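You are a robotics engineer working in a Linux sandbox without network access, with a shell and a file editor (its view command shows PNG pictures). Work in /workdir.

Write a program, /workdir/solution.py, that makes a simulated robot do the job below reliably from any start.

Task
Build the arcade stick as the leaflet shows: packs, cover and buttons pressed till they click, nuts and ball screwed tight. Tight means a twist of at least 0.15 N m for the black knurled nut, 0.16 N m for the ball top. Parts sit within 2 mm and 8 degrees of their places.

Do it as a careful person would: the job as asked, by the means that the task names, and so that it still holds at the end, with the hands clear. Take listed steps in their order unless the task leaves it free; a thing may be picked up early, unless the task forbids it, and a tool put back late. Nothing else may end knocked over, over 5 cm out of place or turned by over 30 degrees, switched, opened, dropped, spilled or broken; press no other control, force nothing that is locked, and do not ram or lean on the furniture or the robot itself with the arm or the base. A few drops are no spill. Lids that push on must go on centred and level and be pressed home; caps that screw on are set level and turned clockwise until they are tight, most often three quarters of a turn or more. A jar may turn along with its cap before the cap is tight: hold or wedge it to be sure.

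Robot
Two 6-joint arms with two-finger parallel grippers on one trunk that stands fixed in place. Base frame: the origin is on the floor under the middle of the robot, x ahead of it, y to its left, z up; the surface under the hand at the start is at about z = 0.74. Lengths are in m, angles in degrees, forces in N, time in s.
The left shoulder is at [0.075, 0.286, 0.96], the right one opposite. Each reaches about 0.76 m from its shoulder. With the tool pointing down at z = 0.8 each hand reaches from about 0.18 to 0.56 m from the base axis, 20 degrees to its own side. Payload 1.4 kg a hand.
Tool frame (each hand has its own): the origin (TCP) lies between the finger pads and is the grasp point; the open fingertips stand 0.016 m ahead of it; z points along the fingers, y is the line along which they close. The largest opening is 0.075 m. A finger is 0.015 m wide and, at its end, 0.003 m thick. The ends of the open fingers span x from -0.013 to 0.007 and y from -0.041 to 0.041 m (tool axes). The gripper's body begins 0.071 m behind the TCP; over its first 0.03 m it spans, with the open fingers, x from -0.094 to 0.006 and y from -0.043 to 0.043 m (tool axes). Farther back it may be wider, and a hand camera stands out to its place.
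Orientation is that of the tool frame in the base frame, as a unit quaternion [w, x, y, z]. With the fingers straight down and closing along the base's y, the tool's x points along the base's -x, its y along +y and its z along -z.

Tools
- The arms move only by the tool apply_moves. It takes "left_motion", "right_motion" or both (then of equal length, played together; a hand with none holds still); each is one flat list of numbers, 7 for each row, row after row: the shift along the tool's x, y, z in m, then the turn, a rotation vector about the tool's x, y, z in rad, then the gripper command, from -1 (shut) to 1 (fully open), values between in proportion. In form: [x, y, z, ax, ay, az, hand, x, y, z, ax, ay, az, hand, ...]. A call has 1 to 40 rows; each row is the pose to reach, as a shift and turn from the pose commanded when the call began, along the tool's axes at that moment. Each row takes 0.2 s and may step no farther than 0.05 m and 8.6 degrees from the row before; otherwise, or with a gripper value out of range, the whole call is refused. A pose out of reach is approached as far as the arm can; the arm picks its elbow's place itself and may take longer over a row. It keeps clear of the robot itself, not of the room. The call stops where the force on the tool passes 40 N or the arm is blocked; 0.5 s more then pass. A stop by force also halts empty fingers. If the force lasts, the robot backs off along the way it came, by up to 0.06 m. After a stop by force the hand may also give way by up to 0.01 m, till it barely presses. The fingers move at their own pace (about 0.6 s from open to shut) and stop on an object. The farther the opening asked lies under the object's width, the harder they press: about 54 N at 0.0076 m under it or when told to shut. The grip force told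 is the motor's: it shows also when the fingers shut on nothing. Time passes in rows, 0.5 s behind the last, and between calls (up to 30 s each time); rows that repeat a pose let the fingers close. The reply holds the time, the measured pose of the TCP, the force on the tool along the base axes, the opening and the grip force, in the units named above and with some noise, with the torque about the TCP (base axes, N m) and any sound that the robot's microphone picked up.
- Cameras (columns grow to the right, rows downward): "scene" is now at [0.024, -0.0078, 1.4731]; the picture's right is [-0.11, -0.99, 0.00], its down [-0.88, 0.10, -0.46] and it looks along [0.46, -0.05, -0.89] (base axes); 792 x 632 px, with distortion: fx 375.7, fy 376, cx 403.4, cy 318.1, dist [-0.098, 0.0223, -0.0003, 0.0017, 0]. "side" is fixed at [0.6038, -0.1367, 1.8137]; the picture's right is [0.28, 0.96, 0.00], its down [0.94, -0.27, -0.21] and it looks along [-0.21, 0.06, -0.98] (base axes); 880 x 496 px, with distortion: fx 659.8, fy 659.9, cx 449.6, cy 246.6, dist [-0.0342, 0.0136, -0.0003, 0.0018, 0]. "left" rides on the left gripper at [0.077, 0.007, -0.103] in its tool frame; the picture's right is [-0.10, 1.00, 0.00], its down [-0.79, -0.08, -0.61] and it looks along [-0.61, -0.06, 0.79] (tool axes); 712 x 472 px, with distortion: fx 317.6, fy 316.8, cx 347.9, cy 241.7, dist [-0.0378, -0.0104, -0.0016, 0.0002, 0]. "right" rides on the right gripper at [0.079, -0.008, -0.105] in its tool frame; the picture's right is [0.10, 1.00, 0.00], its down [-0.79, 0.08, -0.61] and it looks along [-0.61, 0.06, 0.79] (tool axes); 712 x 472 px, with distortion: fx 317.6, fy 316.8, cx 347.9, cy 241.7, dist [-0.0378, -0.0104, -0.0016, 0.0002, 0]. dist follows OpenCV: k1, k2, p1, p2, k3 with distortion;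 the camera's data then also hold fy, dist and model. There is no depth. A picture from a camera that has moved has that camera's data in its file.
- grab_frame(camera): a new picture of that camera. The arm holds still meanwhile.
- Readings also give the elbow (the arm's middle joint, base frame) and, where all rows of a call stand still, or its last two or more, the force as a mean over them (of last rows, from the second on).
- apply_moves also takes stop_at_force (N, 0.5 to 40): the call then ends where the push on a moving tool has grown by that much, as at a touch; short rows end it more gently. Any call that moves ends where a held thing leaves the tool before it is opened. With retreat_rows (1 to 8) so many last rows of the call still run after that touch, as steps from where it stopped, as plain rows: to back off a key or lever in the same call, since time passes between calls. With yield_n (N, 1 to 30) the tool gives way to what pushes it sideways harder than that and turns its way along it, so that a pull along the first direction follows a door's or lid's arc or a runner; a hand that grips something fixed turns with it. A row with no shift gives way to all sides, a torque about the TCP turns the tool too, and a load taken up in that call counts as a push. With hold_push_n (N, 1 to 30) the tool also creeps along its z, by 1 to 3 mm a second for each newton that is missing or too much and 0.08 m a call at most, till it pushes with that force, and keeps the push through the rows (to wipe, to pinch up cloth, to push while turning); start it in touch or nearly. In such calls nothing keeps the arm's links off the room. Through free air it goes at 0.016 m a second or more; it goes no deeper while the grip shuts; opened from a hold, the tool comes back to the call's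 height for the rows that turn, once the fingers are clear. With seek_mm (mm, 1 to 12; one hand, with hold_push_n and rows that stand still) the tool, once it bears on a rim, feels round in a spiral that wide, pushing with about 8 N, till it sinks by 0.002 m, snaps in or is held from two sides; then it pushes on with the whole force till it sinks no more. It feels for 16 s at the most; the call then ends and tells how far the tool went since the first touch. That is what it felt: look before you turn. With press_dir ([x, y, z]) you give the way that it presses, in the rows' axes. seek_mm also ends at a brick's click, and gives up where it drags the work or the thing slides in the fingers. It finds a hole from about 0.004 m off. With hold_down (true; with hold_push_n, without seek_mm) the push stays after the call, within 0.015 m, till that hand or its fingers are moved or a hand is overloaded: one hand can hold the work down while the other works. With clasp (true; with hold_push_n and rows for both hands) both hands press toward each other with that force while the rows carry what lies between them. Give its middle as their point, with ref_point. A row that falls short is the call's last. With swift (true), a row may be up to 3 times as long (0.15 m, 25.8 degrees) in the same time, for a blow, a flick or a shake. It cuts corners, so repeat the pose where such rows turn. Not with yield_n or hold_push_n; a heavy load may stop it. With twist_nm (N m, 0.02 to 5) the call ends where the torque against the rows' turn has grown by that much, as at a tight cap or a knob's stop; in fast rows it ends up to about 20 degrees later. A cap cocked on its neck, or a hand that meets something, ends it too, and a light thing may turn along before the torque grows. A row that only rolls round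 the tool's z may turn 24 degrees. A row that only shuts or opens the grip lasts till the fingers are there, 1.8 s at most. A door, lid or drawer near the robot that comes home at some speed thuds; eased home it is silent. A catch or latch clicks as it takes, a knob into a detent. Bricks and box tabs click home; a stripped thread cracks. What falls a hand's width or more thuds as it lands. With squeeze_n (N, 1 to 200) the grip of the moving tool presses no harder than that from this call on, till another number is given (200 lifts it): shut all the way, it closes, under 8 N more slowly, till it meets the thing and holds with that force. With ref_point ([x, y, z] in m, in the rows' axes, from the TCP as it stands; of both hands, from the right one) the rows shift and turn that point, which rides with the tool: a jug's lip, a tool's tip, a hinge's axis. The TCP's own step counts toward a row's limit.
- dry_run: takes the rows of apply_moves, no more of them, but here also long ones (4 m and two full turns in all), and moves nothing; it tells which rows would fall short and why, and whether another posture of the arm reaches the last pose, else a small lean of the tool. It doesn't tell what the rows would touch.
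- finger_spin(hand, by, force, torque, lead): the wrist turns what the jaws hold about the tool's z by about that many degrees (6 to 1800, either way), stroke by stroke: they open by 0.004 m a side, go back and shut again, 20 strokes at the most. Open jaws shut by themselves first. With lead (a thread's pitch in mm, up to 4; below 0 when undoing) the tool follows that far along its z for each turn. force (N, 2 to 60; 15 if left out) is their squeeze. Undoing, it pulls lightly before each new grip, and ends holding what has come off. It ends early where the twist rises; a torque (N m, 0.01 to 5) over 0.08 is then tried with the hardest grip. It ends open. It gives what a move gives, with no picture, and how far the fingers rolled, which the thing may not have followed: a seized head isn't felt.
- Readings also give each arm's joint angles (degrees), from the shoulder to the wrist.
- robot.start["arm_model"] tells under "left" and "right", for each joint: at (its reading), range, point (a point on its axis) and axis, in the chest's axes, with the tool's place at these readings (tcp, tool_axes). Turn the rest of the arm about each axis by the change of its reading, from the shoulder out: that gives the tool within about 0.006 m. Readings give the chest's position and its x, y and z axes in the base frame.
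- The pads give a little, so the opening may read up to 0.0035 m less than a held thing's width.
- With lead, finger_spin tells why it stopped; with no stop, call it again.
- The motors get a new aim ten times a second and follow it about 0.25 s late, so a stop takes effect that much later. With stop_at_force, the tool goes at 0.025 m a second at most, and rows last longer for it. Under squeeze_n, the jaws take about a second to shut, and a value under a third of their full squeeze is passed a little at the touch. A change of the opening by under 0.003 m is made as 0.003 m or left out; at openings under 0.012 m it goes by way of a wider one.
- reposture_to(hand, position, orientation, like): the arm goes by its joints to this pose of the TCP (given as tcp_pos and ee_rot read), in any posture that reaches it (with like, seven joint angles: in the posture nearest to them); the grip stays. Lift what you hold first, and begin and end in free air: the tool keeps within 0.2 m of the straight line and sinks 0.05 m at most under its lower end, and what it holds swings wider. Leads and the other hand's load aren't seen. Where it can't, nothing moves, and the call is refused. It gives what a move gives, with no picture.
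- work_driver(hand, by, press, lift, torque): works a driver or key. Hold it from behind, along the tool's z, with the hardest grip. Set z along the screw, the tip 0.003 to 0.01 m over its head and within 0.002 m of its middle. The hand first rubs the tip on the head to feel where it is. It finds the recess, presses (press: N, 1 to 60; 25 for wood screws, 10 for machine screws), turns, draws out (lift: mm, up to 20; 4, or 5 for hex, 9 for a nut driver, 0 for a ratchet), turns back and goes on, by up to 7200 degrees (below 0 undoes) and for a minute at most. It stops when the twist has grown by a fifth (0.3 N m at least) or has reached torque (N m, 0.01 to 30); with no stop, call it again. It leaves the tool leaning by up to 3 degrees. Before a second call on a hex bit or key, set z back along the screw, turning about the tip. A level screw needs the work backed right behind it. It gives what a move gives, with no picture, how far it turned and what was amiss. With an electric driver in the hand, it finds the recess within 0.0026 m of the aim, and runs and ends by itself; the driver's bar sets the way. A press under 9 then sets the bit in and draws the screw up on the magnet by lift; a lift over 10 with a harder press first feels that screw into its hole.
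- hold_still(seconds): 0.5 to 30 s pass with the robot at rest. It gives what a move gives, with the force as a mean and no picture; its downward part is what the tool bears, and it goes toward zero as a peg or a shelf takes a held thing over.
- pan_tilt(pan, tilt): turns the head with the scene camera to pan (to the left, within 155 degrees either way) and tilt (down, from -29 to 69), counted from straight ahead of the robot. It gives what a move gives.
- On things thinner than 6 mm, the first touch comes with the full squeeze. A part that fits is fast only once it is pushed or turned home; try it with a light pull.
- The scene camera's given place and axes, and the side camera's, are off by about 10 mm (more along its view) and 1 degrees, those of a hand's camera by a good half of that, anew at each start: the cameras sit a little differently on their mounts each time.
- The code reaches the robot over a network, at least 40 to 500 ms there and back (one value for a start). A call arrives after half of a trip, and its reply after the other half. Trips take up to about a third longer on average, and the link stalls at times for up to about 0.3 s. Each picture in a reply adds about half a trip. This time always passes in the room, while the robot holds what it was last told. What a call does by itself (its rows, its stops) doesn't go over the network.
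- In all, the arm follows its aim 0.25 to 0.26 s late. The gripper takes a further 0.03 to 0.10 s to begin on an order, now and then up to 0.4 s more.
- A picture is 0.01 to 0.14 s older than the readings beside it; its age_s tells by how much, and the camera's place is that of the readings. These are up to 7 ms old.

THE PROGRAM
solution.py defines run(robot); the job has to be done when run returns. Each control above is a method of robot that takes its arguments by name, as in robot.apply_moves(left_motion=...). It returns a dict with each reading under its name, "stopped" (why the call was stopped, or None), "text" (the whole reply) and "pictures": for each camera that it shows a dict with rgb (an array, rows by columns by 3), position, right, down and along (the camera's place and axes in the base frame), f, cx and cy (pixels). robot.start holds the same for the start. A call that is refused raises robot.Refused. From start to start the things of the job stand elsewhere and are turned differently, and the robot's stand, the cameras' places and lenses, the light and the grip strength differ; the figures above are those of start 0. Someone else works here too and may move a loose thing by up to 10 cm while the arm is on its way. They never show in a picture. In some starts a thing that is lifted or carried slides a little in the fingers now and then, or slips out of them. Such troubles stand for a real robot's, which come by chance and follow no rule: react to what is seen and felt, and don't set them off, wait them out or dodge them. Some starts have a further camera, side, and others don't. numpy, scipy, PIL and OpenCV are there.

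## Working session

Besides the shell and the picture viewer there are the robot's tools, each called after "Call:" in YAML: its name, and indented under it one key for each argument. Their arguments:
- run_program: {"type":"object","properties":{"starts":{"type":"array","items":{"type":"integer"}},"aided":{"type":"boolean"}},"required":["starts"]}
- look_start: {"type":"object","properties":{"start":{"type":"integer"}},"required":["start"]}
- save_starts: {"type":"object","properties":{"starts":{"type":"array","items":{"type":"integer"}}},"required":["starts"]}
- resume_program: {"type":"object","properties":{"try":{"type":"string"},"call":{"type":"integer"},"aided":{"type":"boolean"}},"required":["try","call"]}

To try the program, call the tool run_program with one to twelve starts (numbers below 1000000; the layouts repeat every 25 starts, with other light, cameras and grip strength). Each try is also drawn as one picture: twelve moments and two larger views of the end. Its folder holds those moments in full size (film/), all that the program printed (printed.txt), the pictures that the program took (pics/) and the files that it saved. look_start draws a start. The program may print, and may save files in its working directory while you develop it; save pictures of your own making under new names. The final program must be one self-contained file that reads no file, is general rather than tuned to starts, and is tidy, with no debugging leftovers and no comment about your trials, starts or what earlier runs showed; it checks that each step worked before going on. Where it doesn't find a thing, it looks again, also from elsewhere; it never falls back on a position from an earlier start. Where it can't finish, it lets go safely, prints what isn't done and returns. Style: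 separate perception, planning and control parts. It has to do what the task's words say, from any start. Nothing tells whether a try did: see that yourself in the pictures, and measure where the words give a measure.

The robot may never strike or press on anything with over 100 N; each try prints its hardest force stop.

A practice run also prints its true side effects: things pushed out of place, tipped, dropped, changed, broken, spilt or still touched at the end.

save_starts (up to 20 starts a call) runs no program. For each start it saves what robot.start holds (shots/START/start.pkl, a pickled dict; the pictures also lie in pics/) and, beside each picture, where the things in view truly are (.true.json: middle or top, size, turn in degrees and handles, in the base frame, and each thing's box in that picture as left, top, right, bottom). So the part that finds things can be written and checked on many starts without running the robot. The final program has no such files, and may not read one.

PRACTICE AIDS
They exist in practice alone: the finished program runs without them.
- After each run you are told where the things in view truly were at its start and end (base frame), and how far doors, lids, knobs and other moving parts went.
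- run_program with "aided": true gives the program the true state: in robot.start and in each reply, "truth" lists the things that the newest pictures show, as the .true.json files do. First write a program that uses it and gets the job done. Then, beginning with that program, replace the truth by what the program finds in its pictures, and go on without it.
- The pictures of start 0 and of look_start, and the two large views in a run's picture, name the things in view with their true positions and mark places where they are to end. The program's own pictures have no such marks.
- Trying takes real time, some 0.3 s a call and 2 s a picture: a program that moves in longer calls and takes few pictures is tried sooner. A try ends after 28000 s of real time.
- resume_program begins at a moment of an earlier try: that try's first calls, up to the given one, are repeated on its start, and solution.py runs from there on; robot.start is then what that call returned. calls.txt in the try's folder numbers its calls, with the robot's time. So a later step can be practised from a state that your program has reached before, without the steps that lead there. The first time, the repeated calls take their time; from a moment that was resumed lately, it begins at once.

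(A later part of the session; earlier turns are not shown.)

```bash
cd /workdir && cat src/g_world.py src/h_parts.py
```

```text
# ======================================================================================================================
# What is known of the bench
# ======================================================================================================================

@dataclass(eq=False)
class Part:
    """A part is loose, held or mounted. `views` are the close views of it where it lies; `unseen` are the directions
    in which a ball's bore may yet be; `turned` is how far the fingers have turned on it since it was mounted."""
    kind: Kind
    frame: np.ndarray
    state: str = "loose"
    views: list = field(default_factory=list)
    support: float = 0.0
    setbacks: int = 0
    turned: float = 0.0
    is_fast: bool = False
    unseen: np.ndarray = field(default_factory=lambda: spread_directions(500))


@dataclass
class Obstacle:
    """Surfaces are exactly known and may be approached closely; all else is better given room."""
    shape: Shape
    frame: np.ndarray
    margin: float = 1.5 * MM
    is_surface: bool = False

    def __post_init__(self):
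        corners = carry(self.frame, self.shape.corners)
        self.low, self.high, self.inward = corners.min(0), corners.max(0), inverse(self.frame)


def inside_by(area, points):
    """How far points lie inside a rectangle; below zero outside it."""
    return np.minimum(points[..., :2] - area[0], area[1] - points[..., :2]).min(-1)


class World:
    def __init__(self):
        self.case, self.washer_place, self.parts, self.uprights, self.fixtures = None, None, [], [], []
        self.blanks, self.last_places, self.raised_hands = [], {}, {}

    def set_case(self, case):
        self.case, self.washer_place = case, place_of(case @ STAND_POSE) * [1, 1, 0] + WASHER_STAND_TOP * Z
        self.uprights = [Obstacle(CASE_BODY, case, 1 * MM, True), Obstacle(CASE_STUDS, case), Obstacle(PEGS, case),
                         Obstacle(CARD, case, 2 * MM), Obstacle(STAND_PIN, case @ STAND_POSE),
                         Obstacle(LEAFLET, case @ LEAFLET_POSE, 8 * MM)]
        self.fixtures += [Obstacle(shape, case, 1 * MM, True) for shape in (MAT, TABLE)]
        self.fixtures += [Obstacle(STAND_FOOT, case @ STAND_POSE)] + self.uprights

    def on_bench(self, points):
        return carry(inverse(self.case), points)

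    def obstacles(self, hand=None, but=None):
        found = [Obstacle(part.kind.shape, part.frame) for part in self.parts if part is not but and part.state != "held"]
        for other in SIDES:
            if hand not in (None, other):
                found.append(Obstacle(PARKED_ARM, pose(place=shoulder_of(other)), 20 * MM))
                if other in self.raised_hands:
                    found.append(Obstacle(WHOLE_HAND, self.raised_hands[other], 12 * MM))
        return self.fixtures + found

    def floor(self, point):
        """The height of what lies under a point."""
        local = self.on_bench(point)
        if inside_by(CASE_AREA, local) > 0:
            return CASE_TOP
        if norm((point - self.washer_place)[:2]) < 6 * MM:
            return WASHER_STAND_TOP
        return MAT_TOP if inside_by(MAT_AREA, local) > 0 else TABLE_TOP

    def resting(self, kind, attitude, point):
        """The pose of a part that is turned so and rests on what lies under the point."""
        return pose(attitude[:3, :3], np.r_[point[:2], self.floor(point) + kind.shape.depth(attitude)])

    def at_mat_edge(self, kind, point):
        return abs(inside_by(MAT_AREA, self.on_bench(point))) < kind.shape.radius + 8 * MM

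    def stands_plainly(self, part):
        return part.kind is not BALL and part.frame[2, 2] > 0.998 and not self.at_mat_edge(part.kind, place_of(part.frame))

    def stretches(self):
        """Places whose surroundings together cover the table, the far ones first."""
        places = grid((0.19, 0.03, -0.13), np.linspace(0.4, -0.46, 6), [0.0]).reshape(3, 6, 3)
        places[1] = places[1, ::-1]
        return carry(self.case, places.reshape(-1, 3))

    def loose_parts(self):
        return [part for part in self.parts if part.state == "loose"]

    def lose(self, part):
        self.parts.remove(part)
        self.last_places[part.kind] = place_of(part.frame)

    def forget_loose_parts(self):
        self.parts, self.blanks = [part for part in self.parts if part.state != "loose"], []

    def parts_at(self, point):
        return [part for part in self.parts
                if part.state != "held" and part.kind.shape.distance(carry(inverse(part.frame), point)) < 2 * MM]

    def is_blank(self, kind, point):
        """Whether a close look has shown that no such part is there."""
        return any(other is kind and norm(place - point) < 0.015 for other, place in self.blanks)

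    def lacking(self, parts):
        """The kinds that the leaflet calls for beyond the given parts."""
        return list((Counter(step.kind for step in LEAFLET_STEPS) - Counter(part.kind for part in parts)).elements())

    def lookalikes(self, kind):
        unmounted = self.lacking(part for part in self.parts if part.state == "mounted")
        return [kind] + [other for group in LOOKALIKES if kind in group for other in group
                         if other is not kind and other in unmounted]

    def hulls(self, but=None, unchecked=True):
        """The corners of each convex piece of the parts."""
        return [carry(part.frame, piece.corners) for part in self.parts for piece in part.kind.shape.pieces
                if part is not but and (unchecked or part.views or part.state != "loose")]


# ======================================================================================================================
# Perception: the parts
# ======================================================================================================================

CELL, RING = 2 * MM, 4 * MM
PLAINLY_THERE, STILL_THERE = 0.85, 0.65
HUES = dict(red=(5, 2.3), orange=(36, 2.2), yellow=(55, 2.2), green=(130, 1.35), blue=(-144, 1.3), purple=(-86, 0.65))
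HUE_CIRCLE = np.exp(2j * np.pi * np.arange(3) / 3) * np.sqrt(2 / 3)


def likeness(colour, departure):
    """How well departures from the bare surface's colour (as logarithms) suit a part of this colour, from 0 to 1."""
    brightness, chroma = departure.mean(-1), departure @ HUE_CIRCLE
    if colour in HUES:
        hue, strength = HUES[colour]
        off_hue = np.angle(chroma * np.exp(-1j * hue * DEG), deg=True)
        return np.clip(2.5 * abs(chroma) / strength - 0.5, 0, 1) * np.exp(-(off_hue / 15) ** 4)
    shade = dict(white=brightness / 0.5, black=-brightness / 1.6 - 0.15, grey=brightness / 0.3)[colour]
    return np.clip(shade, 0, 1) * np.clip(2 - abs(chroma) / 0.25, 0, 1)


def blurred(image, weights, width):
    """A weighted mean over a neighbourhood that is `width` cells wide."""
    weights = weights.astype(np.float32)[..., None]
    stack = np.dstack([image.reshape(weights.shape[:2] + (-1,)) * weights, weights]).astype(np.float32)
    coarse = max(1, int(width / 2))
    small = cv2.GaussianBlur(cv2.resize(stack, None, fx=1 / coarse, fy=1 / coarse, interpolation=cv2.INTER_AREA), (0, 0), width / coarse)
    stack = cv2.resize(small, stack.shape[1::-1])
    return (stack[..., :-1] / (stack[..., -1:] + 1e-4)).reshape(image.shape)


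class Overview:
    """A picture as seen from above: how each cell of the bench departs from the colour of the bare surface there."""

    def __init__(self, world, picture):
        self.world, self.picture = world, picture
        xs, ys = (np.arange(low - 0.03, high + 0.03, CELL) for low, high in TABLE_AREA.T)
        cells = grid(xs, ys, [0.0]).reshape(len(xs), len(ys), 3)
        case, mat, table = (inside_by(area, cells) for area in (CASE_AREA, MAT_AREA, TABLE_AREA))
        self.corner = cells[0, 0].copy()
        cells[case < 0, 2] = MAT_TOP - CASE_TOP
        self.places = carry(world.case, cells)
        self.pixels = picture.project(self.places)
        uprights = [carry(thing.frame, piece.corners) for thing in world.uprights for piece in thing.shape.pieces]
        marks = [carry(world.case, level(outline, 0)) for outline in CASE_HOLES + CASE_RAILS + [CASE_STRIPE]]
        self.shown = np.where(case < 0, picture.is_free(self.pixels, picture.without(uprights, 1)),
                              picture.is_free(self.pixels, picture.without(uprights[1:], 1)))
        self.plain = self.shown & ((case < 0) | picture.is_free(self.pixels, picture.without(marks, 2)))
        self.plain &= (abs(case) > 3 * MM) & (abs(mat + 1 * MM) > 3 * MM) & (table > 3 * MM)
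        colours = np.log(sample(picture.light, self.pixels) + DARK_NOISE)
        self.ground = np.zeros_like(colours)
        for surface in (case > 0, (case <= 0) & (mat > 0), mat <= 0):
            bare = self.plain & surface
            if bare.any():
                usual = np.median(colours[bare], 0)
                ground = usual
                for tolerance in (1.0, 0.6, 0.35):
                    ground = usual + blurred(colours - usual, bare & (norm(colours - ground) < tolerance), 14)
                self.ground[surface] = ground[surface]
        self.departure = colours - self.ground

    def usable(self, kind):
        return (self.shown if kind.colour in HUES else self.plain).astype(np.uint8)

    def spots(self, kind, free, count):
        """The pixels and places at which the bench looks most like this kind of part."""
        usable = self.usable(kind) & self.picture.is_free(self.pixels, free)
        like, width = likeness(kind.colour, self.departure), 0.6 * np.ptp(kind.shape.corners, axis=0)[:2].min() / 2 / CELL
        response = blurred(like * usable, 0.4 + 0.6 * usable, width) - 0.8 * blurred(like, usable, 3 * width)
        peaks = np.argwhere((response >= cv2.dilate(response, np.ones((7, 7)))) & (response > 0.06))
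        found = []
        for place in self.places[tuple(peaks[np.argsort(-response[tuple(peaks.T)])].T)]:
            if len(found) < count and all(norm(place - other) > 1.3 * kind.shape.radius for other in found):
                found.append(place)
        return found


def oddness(frame):
    return np.interp(frame[2, 2], (-0.8, -0.5, 0.98, 1), (0.08, 0.04, 0.04, 0))


class Patch:
    """A finer look at an overview round one spot, for matching silhouettes against the colour of a kind of part."""

    def __init__(self, overview, kind, free, spot, reach):
        self.world, self.picture, self.kind, self.spot = overview.world, overview.picture, kind, spot
        self.cell = 1 * MM if kind.shape.radius < 0.04 else 2 * MM
        self.half = int((1.5 * kind.shape.radius + reach + 2 * RING) / self.cell)
        self.reach, steps = int(reach / self.cell), np.arange(-self.half, self.half + 1) * self.cell
        places = spot + grid(steps, steps, [0.0]).reshape(len(steps), len(steps), 3)
        pixels, cells = self.picture.project(places), ((self.world.on_bench(places) - overview.corner) / CELL)[..., 1::-1]
        departure = np.log(sample(self.picture.light, pixels) + DARK_NOISE) - sample(overview.ground, cells, cv2.INTER_NEAREST)
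        self.usable = (self.picture.is_free(pixels, free) & self.picture.is_free(cells, overview.usable(kind))).astype(np.float32)
        self.like = np.max([likeness(colour, departure) for colour in (kind.colour, kind.label) if colour], 0).astype(np.float32) * self.usable

    def flattened(self, points):
        """Where the lines of sight through points meet the level of the spot."""
        eye = self.picture.eye
        return eye + (points - eye) * ((self.spot[2] - eye[2]) / (points[..., 2:] - eye[2]))

    def lifted(self, place, z):
        eye = self.picture.eye
        return eye + (place - eye) * (z - eye[2]) / (place[2] - eye[2])

    def scores(self, frame, reach):
        """By how much the colour suits the part better inside its silhouette than round it, for each shift."""
        half = self.half - reach
        inside = np.zeros((2 * half + 1,) * 2, np.uint8)
        for piece in self.kind.shape.pieces:
            cells = (self.flattened(carry(frame, piece.corners)) - self.spot)[:, 1::-1] / self.cell + half
            middle = cells.mean(0)
            outline = cv2.convexHull(np.round((cells - 0.4 * unit(cells - middle)) * 16).astype(np.int32))
            cv2.fillConvexPoly(inside, outline, 1, shift=4)
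        ring = cv2.dilate(inside, cv2.getStructuringElement(cv2.MORPH_ELLIPSE, (2 * int(RING / self.cell) + 1,) * 2)) - inside
        means = [cv2.matchTemplate(self.like, mask, cv2.TM_CCORR)
                 / np.maximum(cv2.matchTemplate(self.usable, mask, cv2.TM_CCORR), least * mask.sum() + 1)
                 for mask, least in ((inside.astype(np.float32), 0.75), (ring.astype(np.float32), 0.4))]
        return means[0] - means[1]

    def match(self, attitude):
        """The best score of the part in this attitude, and its pose."""
        height = self.world.resting(self.kind, attitude, self.spot)[2, 3]
        scores = self.scores(pose(attitude[:3, :3], self.lifted(self.spot, height)), self.reach)
        place = self.spot + np.r_[np.subtract(np.unravel_index(scores.argmax(), scores.shape), self.reach), 0] * self.cell
        height = self.world.resting(self.kind, attitude, self.lifted(place, height))[2, 3]
        return scores.max(), pose(attitude[:3, :3], self.lifted(place, height))

    def score(self, frame):
        middle = self.reach
        offset = (self.flattened(place_of(frame)) - self.spot) / self.cell
        row, column = np.clip(np.round(offset[:2]), -middle, middle).astype(int)
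        return self.scores(moved(frame, self.lifted(self.spot - np.array([row, column, 0]) * self.cell, frame[2, 3])
                                 - self.lifted(self.spot, frame[2, 3])), middle)[middle + row, middle + column]

    def matches(self):
        """Scores and poses, best first."""
        attitudes = likely_attitudes(self.world, self.kind, self.lifted(self.spot, self.spot[2] + 5 * MM))
        found = [(score - oddness(frame), frame) for score, frame in map(self.match, attitudes)]
        return sorted(found, key=lambda item: -item[0])


def levelled(kind, frame):
    """The attitude in which the part can rest that is nearest to the given one."""
    up, ups = frame[2, :3], (np.array(kind.rests)[:, None] @ kind.spins)[..., 2, :3].reshape(-1, 3)
    nearest = ups[(ups @ up).argmax()]
    if kind.is_round:
        nearest = np.r_[unit(up[:2] + 1e-9) * norm(nearest[:2]), nearest[2]]
    return pose((swing_onto(swing(frame, nearest), Z) @ frame)[:3, :3], place_of(frame))


def likely_attitudes(world, kind, point):
    """The ways in which a part may lie at a point; at the mat's edge it may lean outward."""
    yaws = turn(Z, np.arange(0, 360, 15))
    groups = [yaws[:round(kind.period / 15) if abs(rest[2, 2]) > 0.99 else 24] @ rest for rest in kind.rests]
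    if world.at_mat_edge(kind, point) and kind.shape.radius < 0.04:
        local = world.on_bench(point)
        insides = np.r_[local[:2] - MAT_AREA[0], MAT_AREA[1] - local[:2]]
        hinge = swing(world.case, np.array([-Y, X, Y, -X])[insides.argmin()])
        groups += [turn(hinge, tilt) @ groups[0] for tilt in ((15, 30, 45) if kind.is_round else (18,))]
    return np.concatenate(groups[:1] if kind is BALL else groups)


def centred(kind, picture, free, frame, reach):
    """The pose, at the same height, at which the part's edges lie best on those of the picture."""
    score, shifted = best_shift(kind.shape, picture, free, frame, reach / picture.pixel_size(place_of(frame)))
    return score, pose(frame[:3, :3], picture.on_level(picture.project(place_of(shifted)), frame[2, 3])[0])


def refine_resting(world, kind, frame, views, reaches=(5, 3, 2, 2)):
    """Fits a loose part. It lies flat unless the pictures say otherwise."""
    flat = world.resting(kind, levelled(kind, frame), place_of(frame))
    if kind is BALL:
        return fit_pose(kind.shape, views, frame, belief((10, 10, 2), 0.01), reaches=reaches)
    fit = fit_pose(kind.shape, views, flat, belief((10, 10, 0.4), (1, 1, 25)), reaches=reaches)
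    leaning = fit_pose(kind.shape, views, frame, belief((10, 10, 3), (15, 15, 25)), reaches=reaches)
    return leaning if leaning.evidence > fit.evidence + 0.06 else fit


def distinct(kind, scored, count):
    """The best-scoring poses that differ in attitude."""
    chosen = []
    for _, frame in sorted(scored, key=lambda item: -item[0]):
        if len(chosen) < count and all(kind.turn_between(frame, other) > 18 for other in chosen):
            chosen.append(frame)
    return chosen


def recognise(overview, part, kinds, views, reach):
    """What lies near the part's supposed place: how plainly the newest view shows it, its kind, and its pose."""
    world, (picture, free), found = overview.world, views[-1], []
    spot = picture.on_level(picture.project(place_of(part.frame)), world.floor(place_of(part.frame)))[0]
    for kind in kinds:
        patch, drafts = Patch(overview, kind, free, spot, reach), []
        matches = patch.matches()
        matches = [(score + (frame[2, 2] > 0.999 and kind.is_round), frame) for score, frame in matches]
        best = sorted(score for score, _ in matches)[-2:][0]
        for frame in distinct(kind, [match for match in matches if match[0] > best - 0.25], 32):
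            _, frame = centred(kind, picture, free, frame, 3 * MM if best > 0.45 else reach)
            fit = fit_pose(kind.shape, views, frame, belief((10, 10, 3), (12, 12, 20)), reaches=(6, 3, 2))
            drafts.append((fit.evidence + patch.score(fit.frame), fit.frame))
        for frame in distinct(kind, drafts, 3) + [part.frame] * (kind is part.kind and len(views) > 1):
            fit = refine_resting(world, kind, frame, views)
            silhouette = patch.score(fit.frame)
            found.append((fit.evidence + silhouette - oddness(fit.frame), silhouette, kind, fit.frame))
    _, silhouette, kind, frame = max(found, key=lambda item: item[0])
    return silhouette + fit_pose(kind.shape, views[-1:], frame, belief(1, 1), reaches=(3, 2)).evidence, kind, frame


def identify(overview, part):
    """Brings a loose part up to date from a close view; tells whether it is there."""
    world, picture = overview.world, overview.picture
    views = part.views[-2:] + [(picture, picture.without(world.hulls(but=part, unchecked=False)))]
    score, kind, frame = recognise(overview, part, world.lookalikes(part.kind), views, (8 if part.views else 20) * MM)
    say("identify", part.kind.name, "->", kind.name, "views", len(views), "score %.2f" % score, "tilt %.0f" % angle_between(axis_of(frame), Z), "slant %.0f" % angle_between(picture.eye - place_of(frame), Z), offset_of(frame, part.frame)[:3] / MM, place_of(frame) / MM)  # dev
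    note("fit", number=picture.number, kind=kind.name, frame=frame, score=score, views=len(views), before=part.frame, was=part.kind.name)  # dev
    if score < (STILL_THERE if part.views else PLAINLY_THERE):
        if not part.views:
            return False
        part.views = []
        return identify(overview, part)
    if kind is BALL and part.kind is BALL:
        frame = pose(part.frame[:3, :3], place_of(frame))
    part.kind, part.frame, part.views, part.support = kind, frame, views, score
    for other in world.parts_at(place_of(frame)):
        if other.state == "loose" and not other.views:
            world.parts.remove(other)
    if kind is BALL:
        find_bore(part, *views[-1], 2 * MM)
    return True


def shows_well(picture, part, target):
    """Whether a close view of one part is also good for another."""
    place = place_of(part.frame)
    return (gap(part.frame, target.frame)[0] < 0.12 and angle_between(picture.eye - place, Z) < 50
            and picture.is_free(picture.project(place + 0.02 * np.c_[circle(8), np.zeros(8)])).all())


def find_parts(world, picture, wanted, least_score):
    """Looks for the wanted kinds of part, plainest first, wherever no part is known to be; adds them to the world."""
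    overview = Overview(world, picture)
    for kinds in SEARCH_ORDER:
        missing = [kind for kind in wanted if kind in kinds]
        if not missing:
            continue
        free = picture.without(world.hulls(), 1)
        spots = overview.spots(missing[0], free, len(missing) + 4)
        best = {kind: [Patch(overview, kind, free, spot, 5 * MM + kind.shape.radius ** 2 / 0.11).matches()[0] for spot in spots]
                for kind in set(missing)}
        note("candidates", best={kind.name: value for kind, value in best.items()})  # dev
        scores = np.array([[-1 if world.is_blank(kind, place_of(frame)) else score for score, frame in best[kind]]
                           for kind in missing])
        for row, column in zip(*linear_sum_assignment(-scores)):
            frame = best[missing[row]][column][1]
            if scores[row, column] > least_score and not world.parts_at(place_of(frame)):
                world.parts.append(Part(missing[row], frame, support=scores[row, column]))


def find_bore(part, picture, free, reach):
    """Turns the ball's frame to where its bore shows, or else to where it may yet be; tells whether it shows."""
    _, frame = best_shift(BALL.shape, picture, free, part.frame, reach / picture.pixel_size(place_of(part.frame)))
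    frame = fit_pose(BALL.shape, [(picture, free)], frame, belief(5, 0.01)).frame
    directions = spread_directions(4000)
    first = unit(np.cross(directions, [0.48, 0.6, 0.64]))
    rings = directions[:, None] + np.multiply.outer([0.1, 0.28], circle(8) @ np.stack([first, np.cross(directions, first)], 1))
    pixels = picture.project(carry(frame, BALL_RADIUS * MM * unit(rings)))
    inside, outside = np.log(sample(picture.light, pixels) + DARK_NOISE)
    shown = angle_between(swing(frame, directions), picture.eye - place_of(frame)) < 60
    shown &= picture.is_free(pixels[1], free).all(-1) & (np.median(outside[..., 0] - outside[..., 1], -1) > 0.8)
    darkness = shown * (np.quantile(outside[..., 0], 0.25, axis=-1) - inside[..., 0].mean(-1))
    seen, bore_at = darkness.max() > 0.45, -Z
    if seen:
        bore_at = unit(np.maximum(darkness - 0.6 * darkness.max(), 0) @ directions)
        part.unseen = directions[angle_between(directions, bore_at) < 10]
    else:
        for candidates in (part.unseen, spread_directions(500)):
            part.unseen = candidates[~shown[(candidates @ directions.T).argmax(1)]]
            if len(part.unseen) > 5:
                break
        if shown[0]:
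            crowds = (part.unseen @ part.unseen.T > np.cos(25 * DEG)).sum(1)
            bore_at = part.unseen[(crowds * (3 - part.unseen[:, 2])).argmax()]
    rotation = swing_onto(-Z, bore_at)
    say("bore", seen, "%.2f" % darkness.max(), "shown", shown.sum(), "turned %.0f" % angle_between(-Z, bore_at), "tilt %.0f" % angle_between(swing(part.frame, bore_at), -Z), offset_of(frame, part.frame)[:3] / MM)  # dev
    note("bore", number=picture.number, frame=frame @ rotation, seen=seen, darkness=darkness.max())  # dev
    part.frame, part.unseen = part.frame @ rotation, part.unseen @ rotation[:3, :3]
    return seen


def fit_held(picture, kind, in_hand):
    """The pose in the tool's frame of a part between the fingers, where it may have slid or swung a little."""
    tool, found = picture.tool, []
    prior = belief((2, 0.4, 2), (1, 0.01 if kind is BALL else 3, 1), tool)
    for slide, swung in [(0, 0), (5, 0), *itertools.product((0, 4), () if kind is BALL else (-20, -10, 10, 20))]:
        frame = tool @ shift(z=slide * MM) @ about(0.7 * FINGERTIP * Z, turn(Y, swung)) @ in_hand
        fit = fit_pose(kind.shape, [(picture, picture.free)], frame, prior, reaches=(6, 4, 3, 2, 2))
        found.append((fit.evidence - 0.08 * bool(slide or swung), fit))
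    evidence, fit = max(found, key=lambda item: item[0])
    say("held", kind.name, "evidence %.2f (%.2f)" % (evidence, found[0][0]), "support %.2f" % fit.support, fit.count, offset_of(inverse(tool) @ fit.frame, in_hand) / PU)  # dev
    note("held", number=picture.number, kind=kind.name, frame=fit.frame, before=tool @ in_hand, evidence=evidence)  # dev
    return inverse(tool) @ fit.frame


def height_on_seat(picture, part):
    """How far a mounted part shows above its seat; NaN if it doesn't show there."""
    fits = [fit_pose(part.kind.shape, [(picture, picture.free)], moved(part.frame, lift * Z), belief((0.7, 0.7, 3), 1.5))
            for lift in (0, 5 * MM)]
    fit = max(fits, key=lambda fit: fit.evidence)
    say("seated", part.kind.name, "evidence %.2f" % fit.evidence, "support %.2f" % fit.support, fit.count, offset_of(fit.frame, part.frame) / PU)  # dev
    note("seated", number=picture.number, kind=part.kind.name, frame=fit.frame, before=part.frame, evidence=fit.evidence)  # dev
    return offset_of(fit.frame, part.frame)[2] if fit.evidence > 0.3 else np.nan
```

```bash
cd /workdir && cat src/i_planning.py
```

```text
# ======================================================================================================================
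# Planning
# ======================================================================================================================

HOVER = 0.035
FINGER_GAP, RELEASE_GAP = 5 * MM, 2.5 * MM
AMPLE_ROOM = 0.02
REGRASP_COST = 6.0
STROKE_STEP, STROKE_GAP = 5.0, 7 * MM
PARKED = np.array([-40, 10, 90, 80, 90, -15.0])
TRUNK_PROBES = np.array([sphere for sphere in hand_spheres(0.06) if sphere[2] < -0.03 or sphere[2] > 0.012])


def room_for(frames, spheres, obstacles):
    """For each pose of a set of spheres: the least room beyond each obstacle's margin, and to anything but surfaces."""
    centres, radii = carry(frames, spheres[:, :3]).reshape(-1, 3), np.tile(spheres[:, 3], len(frames))
    owners = np.repeat(np.arange(len(frames)), len(spheres))
    room, elbow_room = np.full((2, len(frames)), AMPLE_ROOM)
    if not len(frames):
        return room, elbow_room
    low, high = centres - radii[:, None], centres + radii[:, None]
    lowest, highest = low.min(0), high.max(0)
    for obstacle in obstacles:
        start, end = obstacle.low - obstacle.margin - AMPLE_ROOM, obstacle.high + obstacle.margin + AMPLE_ROOM
        if (lowest > end).any() or (highest < start).any():
            continue
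        near = np.flatnonzero(low[:, 2] < end[2])
        near = near[((low[near] < end) & (high[near] > start)).all(1)]
        left = obstacle.shape.distance(carry(obstacle.inward, centres[near])) - radii[near] - obstacle.margin
        np.minimum.at(room, owners[near], left)
        if not obstacle.is_surface:
            np.minimum.at(elbow_room, owners[near], left)
    return room, elbow_room


def strain(joints):
    """A cost that grows toward the joints' ends and toward a stretched arm, and is infinite beyond them."""
    margins = np.minimum(joints - JOINT_LIMITS[:, 0], JOINT_LIMITS[:, 1] - joints)
    margins[..., 2] -= 22
    cost = (np.clip(1 - margins / 20, 0, None) ** 2).sum(-1)
    return np.where(margins.min(-1) > 3, cost, np.inf)


def part_spheres(kind):
    corners = kind.shape.corners
    corners = corners[::3] if kind.is_round else np.vstack([corners, kind.shape.edges["point"][::4]])
    return np.c_[corners, np.full(len(corners), 1 * MM)]


@dataclass
class Choice:
    """A pose, or a run of poses, for a hand."""
    hand: str
    tool: np.ndarray
    cost: float


@dataclass
class Grasp(Choice):
    width: float
    opening: float
    skew: float

    def is_like(self, other):
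        distance, angle = gap(self.tool, other.tool)
        return self.hand == other.hand and distance < 0.012 and angle < 17


def cost_of(choice):
    return choice.cost


class Planner:
    """Chooses poses and paths for one hand."""

    def __init__(self, world, calibration):
        self.world, self.calibration, self.hand = world, calibration, calibration.hand
        self.trunk = [Obstacle(CHEST, np.eye(4), 15 * MM), Obstacle(SHOULDER, pose(place=shoulder_of(self.hand)), 14 * MM)]

    def trunk_room(self, joints):
        return room_for(chain(self.hand, joints)[0], TRUNK_PROBES, self.trunk)[0]

    def reach_costs(self, tools):
        joints = self.calibration.joints(tools, exact=False)
        costs = strain(joints)
        near = np.flatnonzero(np.isfinite(costs) & (place_of(tools @ shift(z=-0.1))[:, 0] < 0.32))
        room = self.trunk_room(joints[near])
        costs[near] += np.where(room > 0, np.clip(1 - room / 0.01, 0, None) ** 2, np.inf)
        return costs

    def pose_costs(self, tools, opening, obstacles, hover=HOVER):
        """What it costs to come down to each pose from above with the fingers that far apart."""
        costs = np.where(axis_of(tools)[:, 2] < -0.45, 0.0, np.inf)
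        for lift in (0, hover):
            alive = np.flatnonzero(np.isfinite(costs))
            costs[alive] += self.reach_costs(moved(tools[alive], lift * Z)) / 2
        spheres = hand_spheres(opening)
        for lift, chosen in ((0, spheres[[0, 3, -1]]), (0, spheres), (hover / 2, spheres), (hover, spheres)):
            alive = np.flatnonzero(np.isfinite(costs))
            room, elbow_room = room_for(moved(tools[alive], lift * Z), chosen, obstacles)
            crowding = 3 * np.clip(1 - elbow_room / 0.008, 0, None) ** 2 * (chosen is spheres) / (1 + 2 * (lift > 0))
            costs[alive] += np.where(room > 0, crowding, np.inf)
        return costs + (angle_between(axis_of(tools), -Z) / 35) ** 2 + 4 * axis_of(tools, 1)[:, 2] ** 2

    def grasp_costs(self, kind, frame, obstacles, grasps=None, widths=None, finger_gap=FINGER_GAP, stroke=0):
        """For each grasp of a part at this pose: the cost and the tool's pose at the best spin.

        The hand is to be able to turn the part clockwise from there by `stroke` spins.
        """
        grasps, widths = (kind.grasps, kind.widths) if grasps is None else (grasps, widths)
        tools = (frame @ kind.spins)[:, None] @ grasps
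        costs = np.empty(tools.shape[:2])
        for width in np.unique(widths):
            chosen = widths == width
            costs[:, chosen] = self.pose_costs(tools[:, chosen].reshape(-1, 4, 4), width + 2 * finger_gap,
                                               obstacles).reshape(len(tools), -1)
        costs = np.mean([np.roll(costs, spins, 0) for spins in range(stroke + 1)], 0)
        best, columns = costs.argmin(0), np.arange(len(grasps))
        return costs[best, columns], tools[best, columns]

    def raised(self, joints, lift):
        """The posture that much higher: straight up where that is in reach, else tipped back at the shoulder."""
        tool = chain(self.hand, joints)[0]
        higher = solve_joints(self.hand, moved(tool, lift * Z))
        if strain(higher) < strain(joints) + 0.5:
            return higher
        return joints - np.eye(6)[1] * lift / max(0.2, norm((place_of(tool) - shoulder_of(self.hand))[:2])) / DEG

    def path(self, start, goal, spheres, but=None):
        """Joint postures from one to another, over whatever lies between."""
        obstacles, best = self.world.obstacles(self.hand, but), None
        for lift in (0, 0.02, 0.04, 0.06, 0.09, 0.12, 0.16, 0.2):
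            first, last = self.raised(start, lift), self.raised(goal, lift)
            count = int(abs(last - first).max() / 1.5) + 2
            postures = np.linspace(first, last, count)
            room = np.minimum(room_for(self.calibration.tool(postures), spheres, obstacles)[0], self.trunk_room(postures) + 0.01)
            wanted = np.minimum(0.015, np.minimum(room[0] + 0.002 * np.arange(count), room[-1] + 0.002 * np.arange(count)[::-1]))
            shortfall = (np.maximum(wanted, 0.004) - 0.001 - room).max()
            if best is None or shortfall < best[0]:
                best = shortfall, lift, first, last
            if shortfall <= 0:
                break
        _, lift, first, last = best
        return [first, last, goal] if lift else [goal]

    def practice_views(self, joints, count):
        """Postures that differ widely and all show the case, in a handy order."""
        yaw, pitch, lean, side, distance = grid(np.arange(0, 360, 20), range(-20, 51, 14), (-22, 0, 22), (-0.08, 0, 0.08), (0.2, 0.26)).T
        attitudes, eye = tool_pose(np.zeros(3), yaw, pitch) @ turn(X, lean), place_of(self.calibration.mount())
        sights = eye + np.outer(distance, [-np.sin(17 * DEG), 0, np.cos(17 * DEG)])
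        targets = carry(self.world.case, np.outer(side, Y) - 0.01 * X)
        tools = moved(attitudes, targets - (attitudes[:, :3, :3] @ sights[..., None])[..., 0])
        postures = self.calibration.joints(tools, exact=False)
        usable = (self.reach_costs(tools) < 0.5) & (angle_between(place_of(tools @ pose(place=eye)) - targets, Z) < 42)
        spheres = hand_spheres(FULL_OPENING) + [0, 0, 0, 0.02]
        postures = postures[usable][room_for(tools[usable], spheres, self.world.obstacles(self.hand))[0] > 0.015]
        scaled = postures / [20, 25, 25, 30, 15, 60]
        chosen = [norm(scaled - scaled.mean(0)).argmin()]
        while len(chosen) < count:
            chosen.append(norm(scaled[:, None] - scaled[chosen]).min(1).argmax())
        tour = [joints]
        while chosen:
            tour.append(postures[chosen.pop(int(abs(postures[chosen] - tour[-1]).max(1).argmin()))])
        return tour[1:]

    def cheapest_with_room(self, tools, costs, joints, spheres, room, but=None):
        """The poses in reach that leave this much room, cheapest first, and their costs with the way there."""
        costs = costs + self.reach_costs(tools)
        costs += np.nan_to_num(abs(self.calibration.joints(tools, exact=False) - joints).max(1)) / 120
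        order = np.argsort(costs)[:min(400, np.isfinite(costs).sum())]
        order = order[room_for(tools[order], spheres, self.world.obstacles(self.hand, but))[0] > room]
        return tools[order], costs[order]

    def viewpoint(self, target, joints, distance, slant, toward=Z, avoid=(), but=None):
        """A pose from which the hand's camera sees a point at a slant to `toward`, and not as the eyes in `avoid` did."""
        yaw, pitch, ahead, scale = grid(np.arange(0, 360, 15), np.arange(-22.5, 76, 7.5), (9, 17, 25), (1, 1.25, 1.6)).T
        attitudes, eye = tool_pose(np.zeros(3), yaw, pitch), place_of(self.calibration.mount())
        sights = eye + (distance * scale)[:, None] * np.c_[-np.sin(ahead * DEG), 0 * ahead, np.cos(ahead * DEG)]
        tools = moved(attitudes, target - (attitudes[:, :3, :3] @ sights[..., None])[..., 0])
        backs = place_of(tools @ pose(place=eye)) - target
        costs = ((angle_between(backs, toward) - slant) / 15) ** 2 + 3 * (scale - 1) + abs(ahead - 17) / 40
        for other in avoid:
            costs += 6 * np.exp(-(angle_between(backs, other - target) / 35) ** 2)
        tools, costs = self.cheapest_with_room(tools, costs, joints, hand_spheres(FULL_OPENING), 0.012, but)
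        if not len(tools):
            return Choice(self.hand, None, np.inf)
        lines = target + (place_of(tools @ pose(place=eye))[:, None] - target) * np.linspace(0.08, 0.9, 14)[:, None]
        room = room_for(pose(place=lines.reshape(-1, 3)), np.zeros((1, 4)), self.world.obstacles(self.hand, but))[0]
        costs += 8 * np.clip(1 - room.reshape(-1, 14).min(1) / 0.008, 0, 2)
        return Choice(self.hand, tools[costs.argmin()], costs.min())

    def showing_pose(self, in_hand, joints, spheres):
        """A pose, low in front of the robot, in which the underside of a held part faces the other arm."""
        side = SIDES[self.hand]
        x, z, yaw, pitch, roll = grid((0.3, 0.36), (0.87, 0.9), range(0, 360, 15), range(15, 91, 15), range(-90, 181, 45)).T
        tools = tool_pose(np.c_[x, np.full(len(x), 0.03 * side), z], yaw, pitch) @ turn(Z, roll)
        costs = (angle_between(-axis_of(tools @ in_hand), [0, -side, -0.25]) / 15) ** 2 + z / 0.05
        costs[axis_of(tools)[:, 1] * side > 0.1] = np.inf
        tools, costs = self.cheapest_with_room(tools, costs, joints, spheres, 0.015)
        return Choice(self.hand, tools[costs.argmin()], costs.min()) if len(tools) else Choice(self.hand, None, np.inf)

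    def pressing_pose(self, part, joints):
        """A pose in which the shut fingertips touch the middle of a part's top."""
        top = place_of(part.frame) + part.kind.shape.corners[:, 2].max() * Z
        tools = tool_pose(top, *grid(np.arange(0, 360, 15), np.arange(-45, 46, 7.5)).T) @ shift(0, 0, -FINGERTIP)
        costs = self.pose_costs(moved(tools, 4 * MM * Z), 0, self.world.obstacles(self.hand, part), 0.02)
        costs += (angle_between(axis_of(tools), -Z) / 20) ** 2
        costs += np.nan_to_num(abs(self.calibration.joints(tools, exact=False) - joints).max(1)) / 60
        return Choice(self.hand, tools[costs.argmin()], costs.min())

    def turning_costs(self, tools, opening, part):
        room = room_for(tools, hand_spheres(opening), self.world.obstacles(self.hand, part))[0]
        return np.where(room > -1 * MM, self.reach_costs(tools), np.inf)

    def first_stroke(self, part, frame, in_hand, opening):
        """The poses through which a part that is at `frame` can be turned clockwise in the grasp that brought it."""
        tools = frame @ turn(Z, -np.arange(0, 220, STROKE_STEP)) @ inverse(in_hand)
        return tools[:max(2, np.argmin(np.r_[np.isfinite(self.turning_costs(tools, opening, part)), False]))]

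    def best_stroke(self, part, thread):
        """The poses of the longest clockwise sweep of the fingers round a mounted part."""
        best, point = Choice(self.hand, None, np.inf), place_of(part.frame) + thread.height * MM * Z
        for lean in (0, 7.5, -7.5, 15, -15, 22.5, -22.5, 30, -30, 37.5):
            tools = pose(place=point) @ turn(Z, -np.arange(0, 720, STROKE_STEP)) @ pinch(thread.bite, 180 - lean)
            costs = self.turning_costs(tools, thread.width * MM + 2 * STROKE_GAP, part) + self.reach_costs(moved(tools, 0.025 * Z))
            edges = np.flatnonzero(np.diff(np.r_[False, np.isfinite(costs), False])).reshape(-1, 2)
            for start, end in edges[np.diff(edges)[:, 0] > 5]:
                cost = 1000 / (STROKE_STEP * (end - start - 1)) + costs[start:end].mean() / 2 + abs(lean) / 15
                best = min(best, Choice(self.hand, tools[start:end], cost), key=cost_of)
        return best


class Route:
    """How a part gets to its seat: at once, or by being set down on the mat and taken again in another grasp."""

    def __init__(self, world, planners, part, step):
        self.world, self.planners, self.part, self.kind, self.step = world, planners, part, part.kind, step
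        self.seat_costs, self.stations, self.tables, self.values = {}, None, {}, None

    def obstacles(self, hand):
        return self.world.obstacles(hand, self.part)

    def at_seat(self, hand, grasps=None, widths=None):
        stroke = 3 if isinstance(self.step.fastening, Thread) else 0
        costs, tools = map(np.array, zip(*[
            self.planners[hand].grasp_costs(self.kind, self.world.case @ arrival, self.obstacles(hand), grasps, widths,
                                            RELEASE_GAP, stroke) for arrival in self.step.arrivals()]))
        costs = 1.5 * costs + np.array(self.step.tilts)[:, None] / 3
        best, columns = costs.argmin(0), np.arange(costs.shape[1])
        return costs[best, columns], tools[best, columns]

    def free_spots(self):
        """Roomy places on the mat, within easy reach of either hand or of both."""
        half = self.kind.shape.corners.max(0)[:2].min()
        spots = grid(*(np.arange(low + half + 0.012, high - half - 0.011, 0.012) for low, high in MAT_AREA.T), [0.0])
        spots = carry(self.world.case, spots) * [1, 1, 0] + (MAT_TOP + 0.004) * Z
        upright = [obstacle for obstacle in self.world.obstacles(but=self.part) if obstacle.shape not in (MAT, TABLE)]
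        room = np.min([obstacle.shape.distance(carry(obstacle.inward, spots)) for obstacle in upright], 0) - half
        base = np.where(room > 0.012, 3 * np.clip(1 - room / 0.05, 0, None) ** 2, np.inf)
        base += norm(spots - place_of(self.part.frame)) + norm(spots - place_of(self.world.case @ self.step.seat))
        reach = [((norm((spots - shoulder_of(hand))[:, :2]) - 0.4) / 0.08) ** 2 for hand in SIDES]
        chosen = []
        for costs in (sum(reach), *reach, sum(reach), *reach):
            costs = costs + base + sum(np.where(norm(spots - spot) < 0.06, np.inf, 0) for spot in chosen)
            if np.isfinite(costs.min()):
                chosen.append(spots[costs.argmin()])
        return chosen

    def find_stations(self):
        """Resting poses on the mat, each with what is left to do from there."""
        kind, frames, risks = self.kind, [], []
        overturned = angle_between(axis_of(self.part.frame), Z) > 15
        for spot, (index, rest) in itertools.product(self.free_spots(), enumerate(kind.rests)):
            up = axis_of(rest)[2]
            if index == 0 or overturned and up > -0.99:
                yaws = [0] if index == 0 and kind.is_round else np.arange(0, kind.period if index == 0 else 360, 30)
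                frames += [self.world.resting(kind, turn(Z, yaw) @ rest, spot) for yaw in yaws]
                risks += [1.5 * bool(index)] * len(yaws)
        frames, risks = np.reshape(frames, (-1, 4, 4)), np.array(risks)
        fits = room_for(frames, part_spheres(kind), self.world.obstacles(but=self.part))[1] > 0.005
        fits &= room_for(moved(frames, 0.01 * Z), part_spheres(kind), self.world.obstacles(but=self.part))[0] > 0.005
        self.stations, risks = frames[fits], risks[fits]
        self.tables = {hand: np.reshape([planner.grasp_costs(kind, frame, self.obstacles(hand))[0] for frame in self.stations],
                                        (-1, len(kind.grasps))) for hand, planner in self.planners.items()}
        self.values = np.full(len(self.stations), np.inf)
        for _ in range(4):
            self.values = REGRASP_COST + risks + np.min([(table + kind.costs + self.costs_to_go(hand)).min(1)
                                                         for hand, table in self.tables.items()], 0)

    def costs_to_go(self, hand):
        if hand not in self.seat_costs:
            self.seat_costs[hand] = self.at_seat(hand)[0]
        if self.stations is None or not len(self.stations):
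            return self.seat_costs[hand]
        return np.minimum(self.seat_costs[hand], (self.tables[hand] + self.values[:, None]).min(0))

    def grasp(self, favoured=None):
        """The best first grasp, or None. Where none fits, the fingers open less, or shut askew and so turn the part."""
        for finger_gap, skews in ((FINGER_GAP, [0]), (RELEASE_GAP, [0]), *((FINGER_GAP, [-skew, skew]) for skew in (15, 30, 45, 60))):
            picks = [(hand, skew, *planner.grasp_costs(self.kind, about(place_of(self.part.frame), turn(Z, skew)) @ self.part.frame,
                                                       self.world.obstacles(hand, None if skew else self.part), finger_gap=finger_gap))
                     for hand, planner in self.planners.items() for skew in skews]
            picks = [pick for pick in picks if np.isfinite(pick[2]).any()]
            while picks:
                best = min((self.best_of(*pick, finger_gap, favoured) for pick in picks), key=cost_of)
                if best.cost < REGRASP_COST + 1 or self.stations is not None:
                    if np.isfinite(best.cost):
                        return best
                    break
                self.find_stations()
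        return None

    def best_of(self, hand, skew, costs, tools, finger_gap, favoured):
        """Of one hand's grasps, the one with the cheapest way on; those like the favoured one are cheaper."""
        costs = costs + self.kind.costs + self.costs_to_go(hand)
        if favoured is not None:
            costs = costs + (1.5 if hand != favoured.hand else np.minimum(gap(tools, favoured.tool)[1] / 20, 1))
        best = costs.argmin()
        width = self.kind.widths[best]
        return Grasp(hand, tools[best], costs[best], width, width + 2 * finger_gap, skew)

    def to_seat(self, hand, grasp, width):
        (cost,), (tool,) = self.at_seat(hand, grasp[None], np.array([width]))
        return Choice(hand, tool, cost)

    def to_station(self, hand, grasp, width):
        if self.stations is None:
            self.find_stations()
        best = Choice(hand, None, np.inf)
        for frame, value in sorted(zip(self.stations, np.minimum(self.values, 100)), key=lambda item: item[1]):
            if value < best.cost:
                (cost,), (tool,) = self.planners[hand].grasp_costs(self.kind, moved(frame, 1.5 * MM * Z), self.obstacles(hand),
                                                                   grasp[None], np.array([width]), RELEASE_GAP)
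                best = min(best, Choice(hand, tool, cost + value), key=cost_of)
        return best

    def to_mat(self, hand, spheres):
        """A pose low over the mat in which to let go of the part, however it is held."""
        attitudes = tool_pose(np.zeros(3), *grid(np.arange(0, 360, 30), np.arange(-30, 46, 15)).T)
        depths = (spheres[:, 3] - carry(attitudes, spheres[:, :3])[..., 2]).max(1) + 2 * MM
        tools = products(pose(place=np.array(self.free_spots()) * [1, 1, 0] + MAT_TOP * Z), moved(attitudes, np.outer(depths, Z)))
        costs = self.planners[hand].reach_costs(tools) + angle_between(axis_of(tools), -Z) / 30
        costs[room_for(tools, spheres, self.obstacles(hand))[0] < 0] = np.inf
        return Choice(hand, tools[costs.argmin()], costs.min())
```

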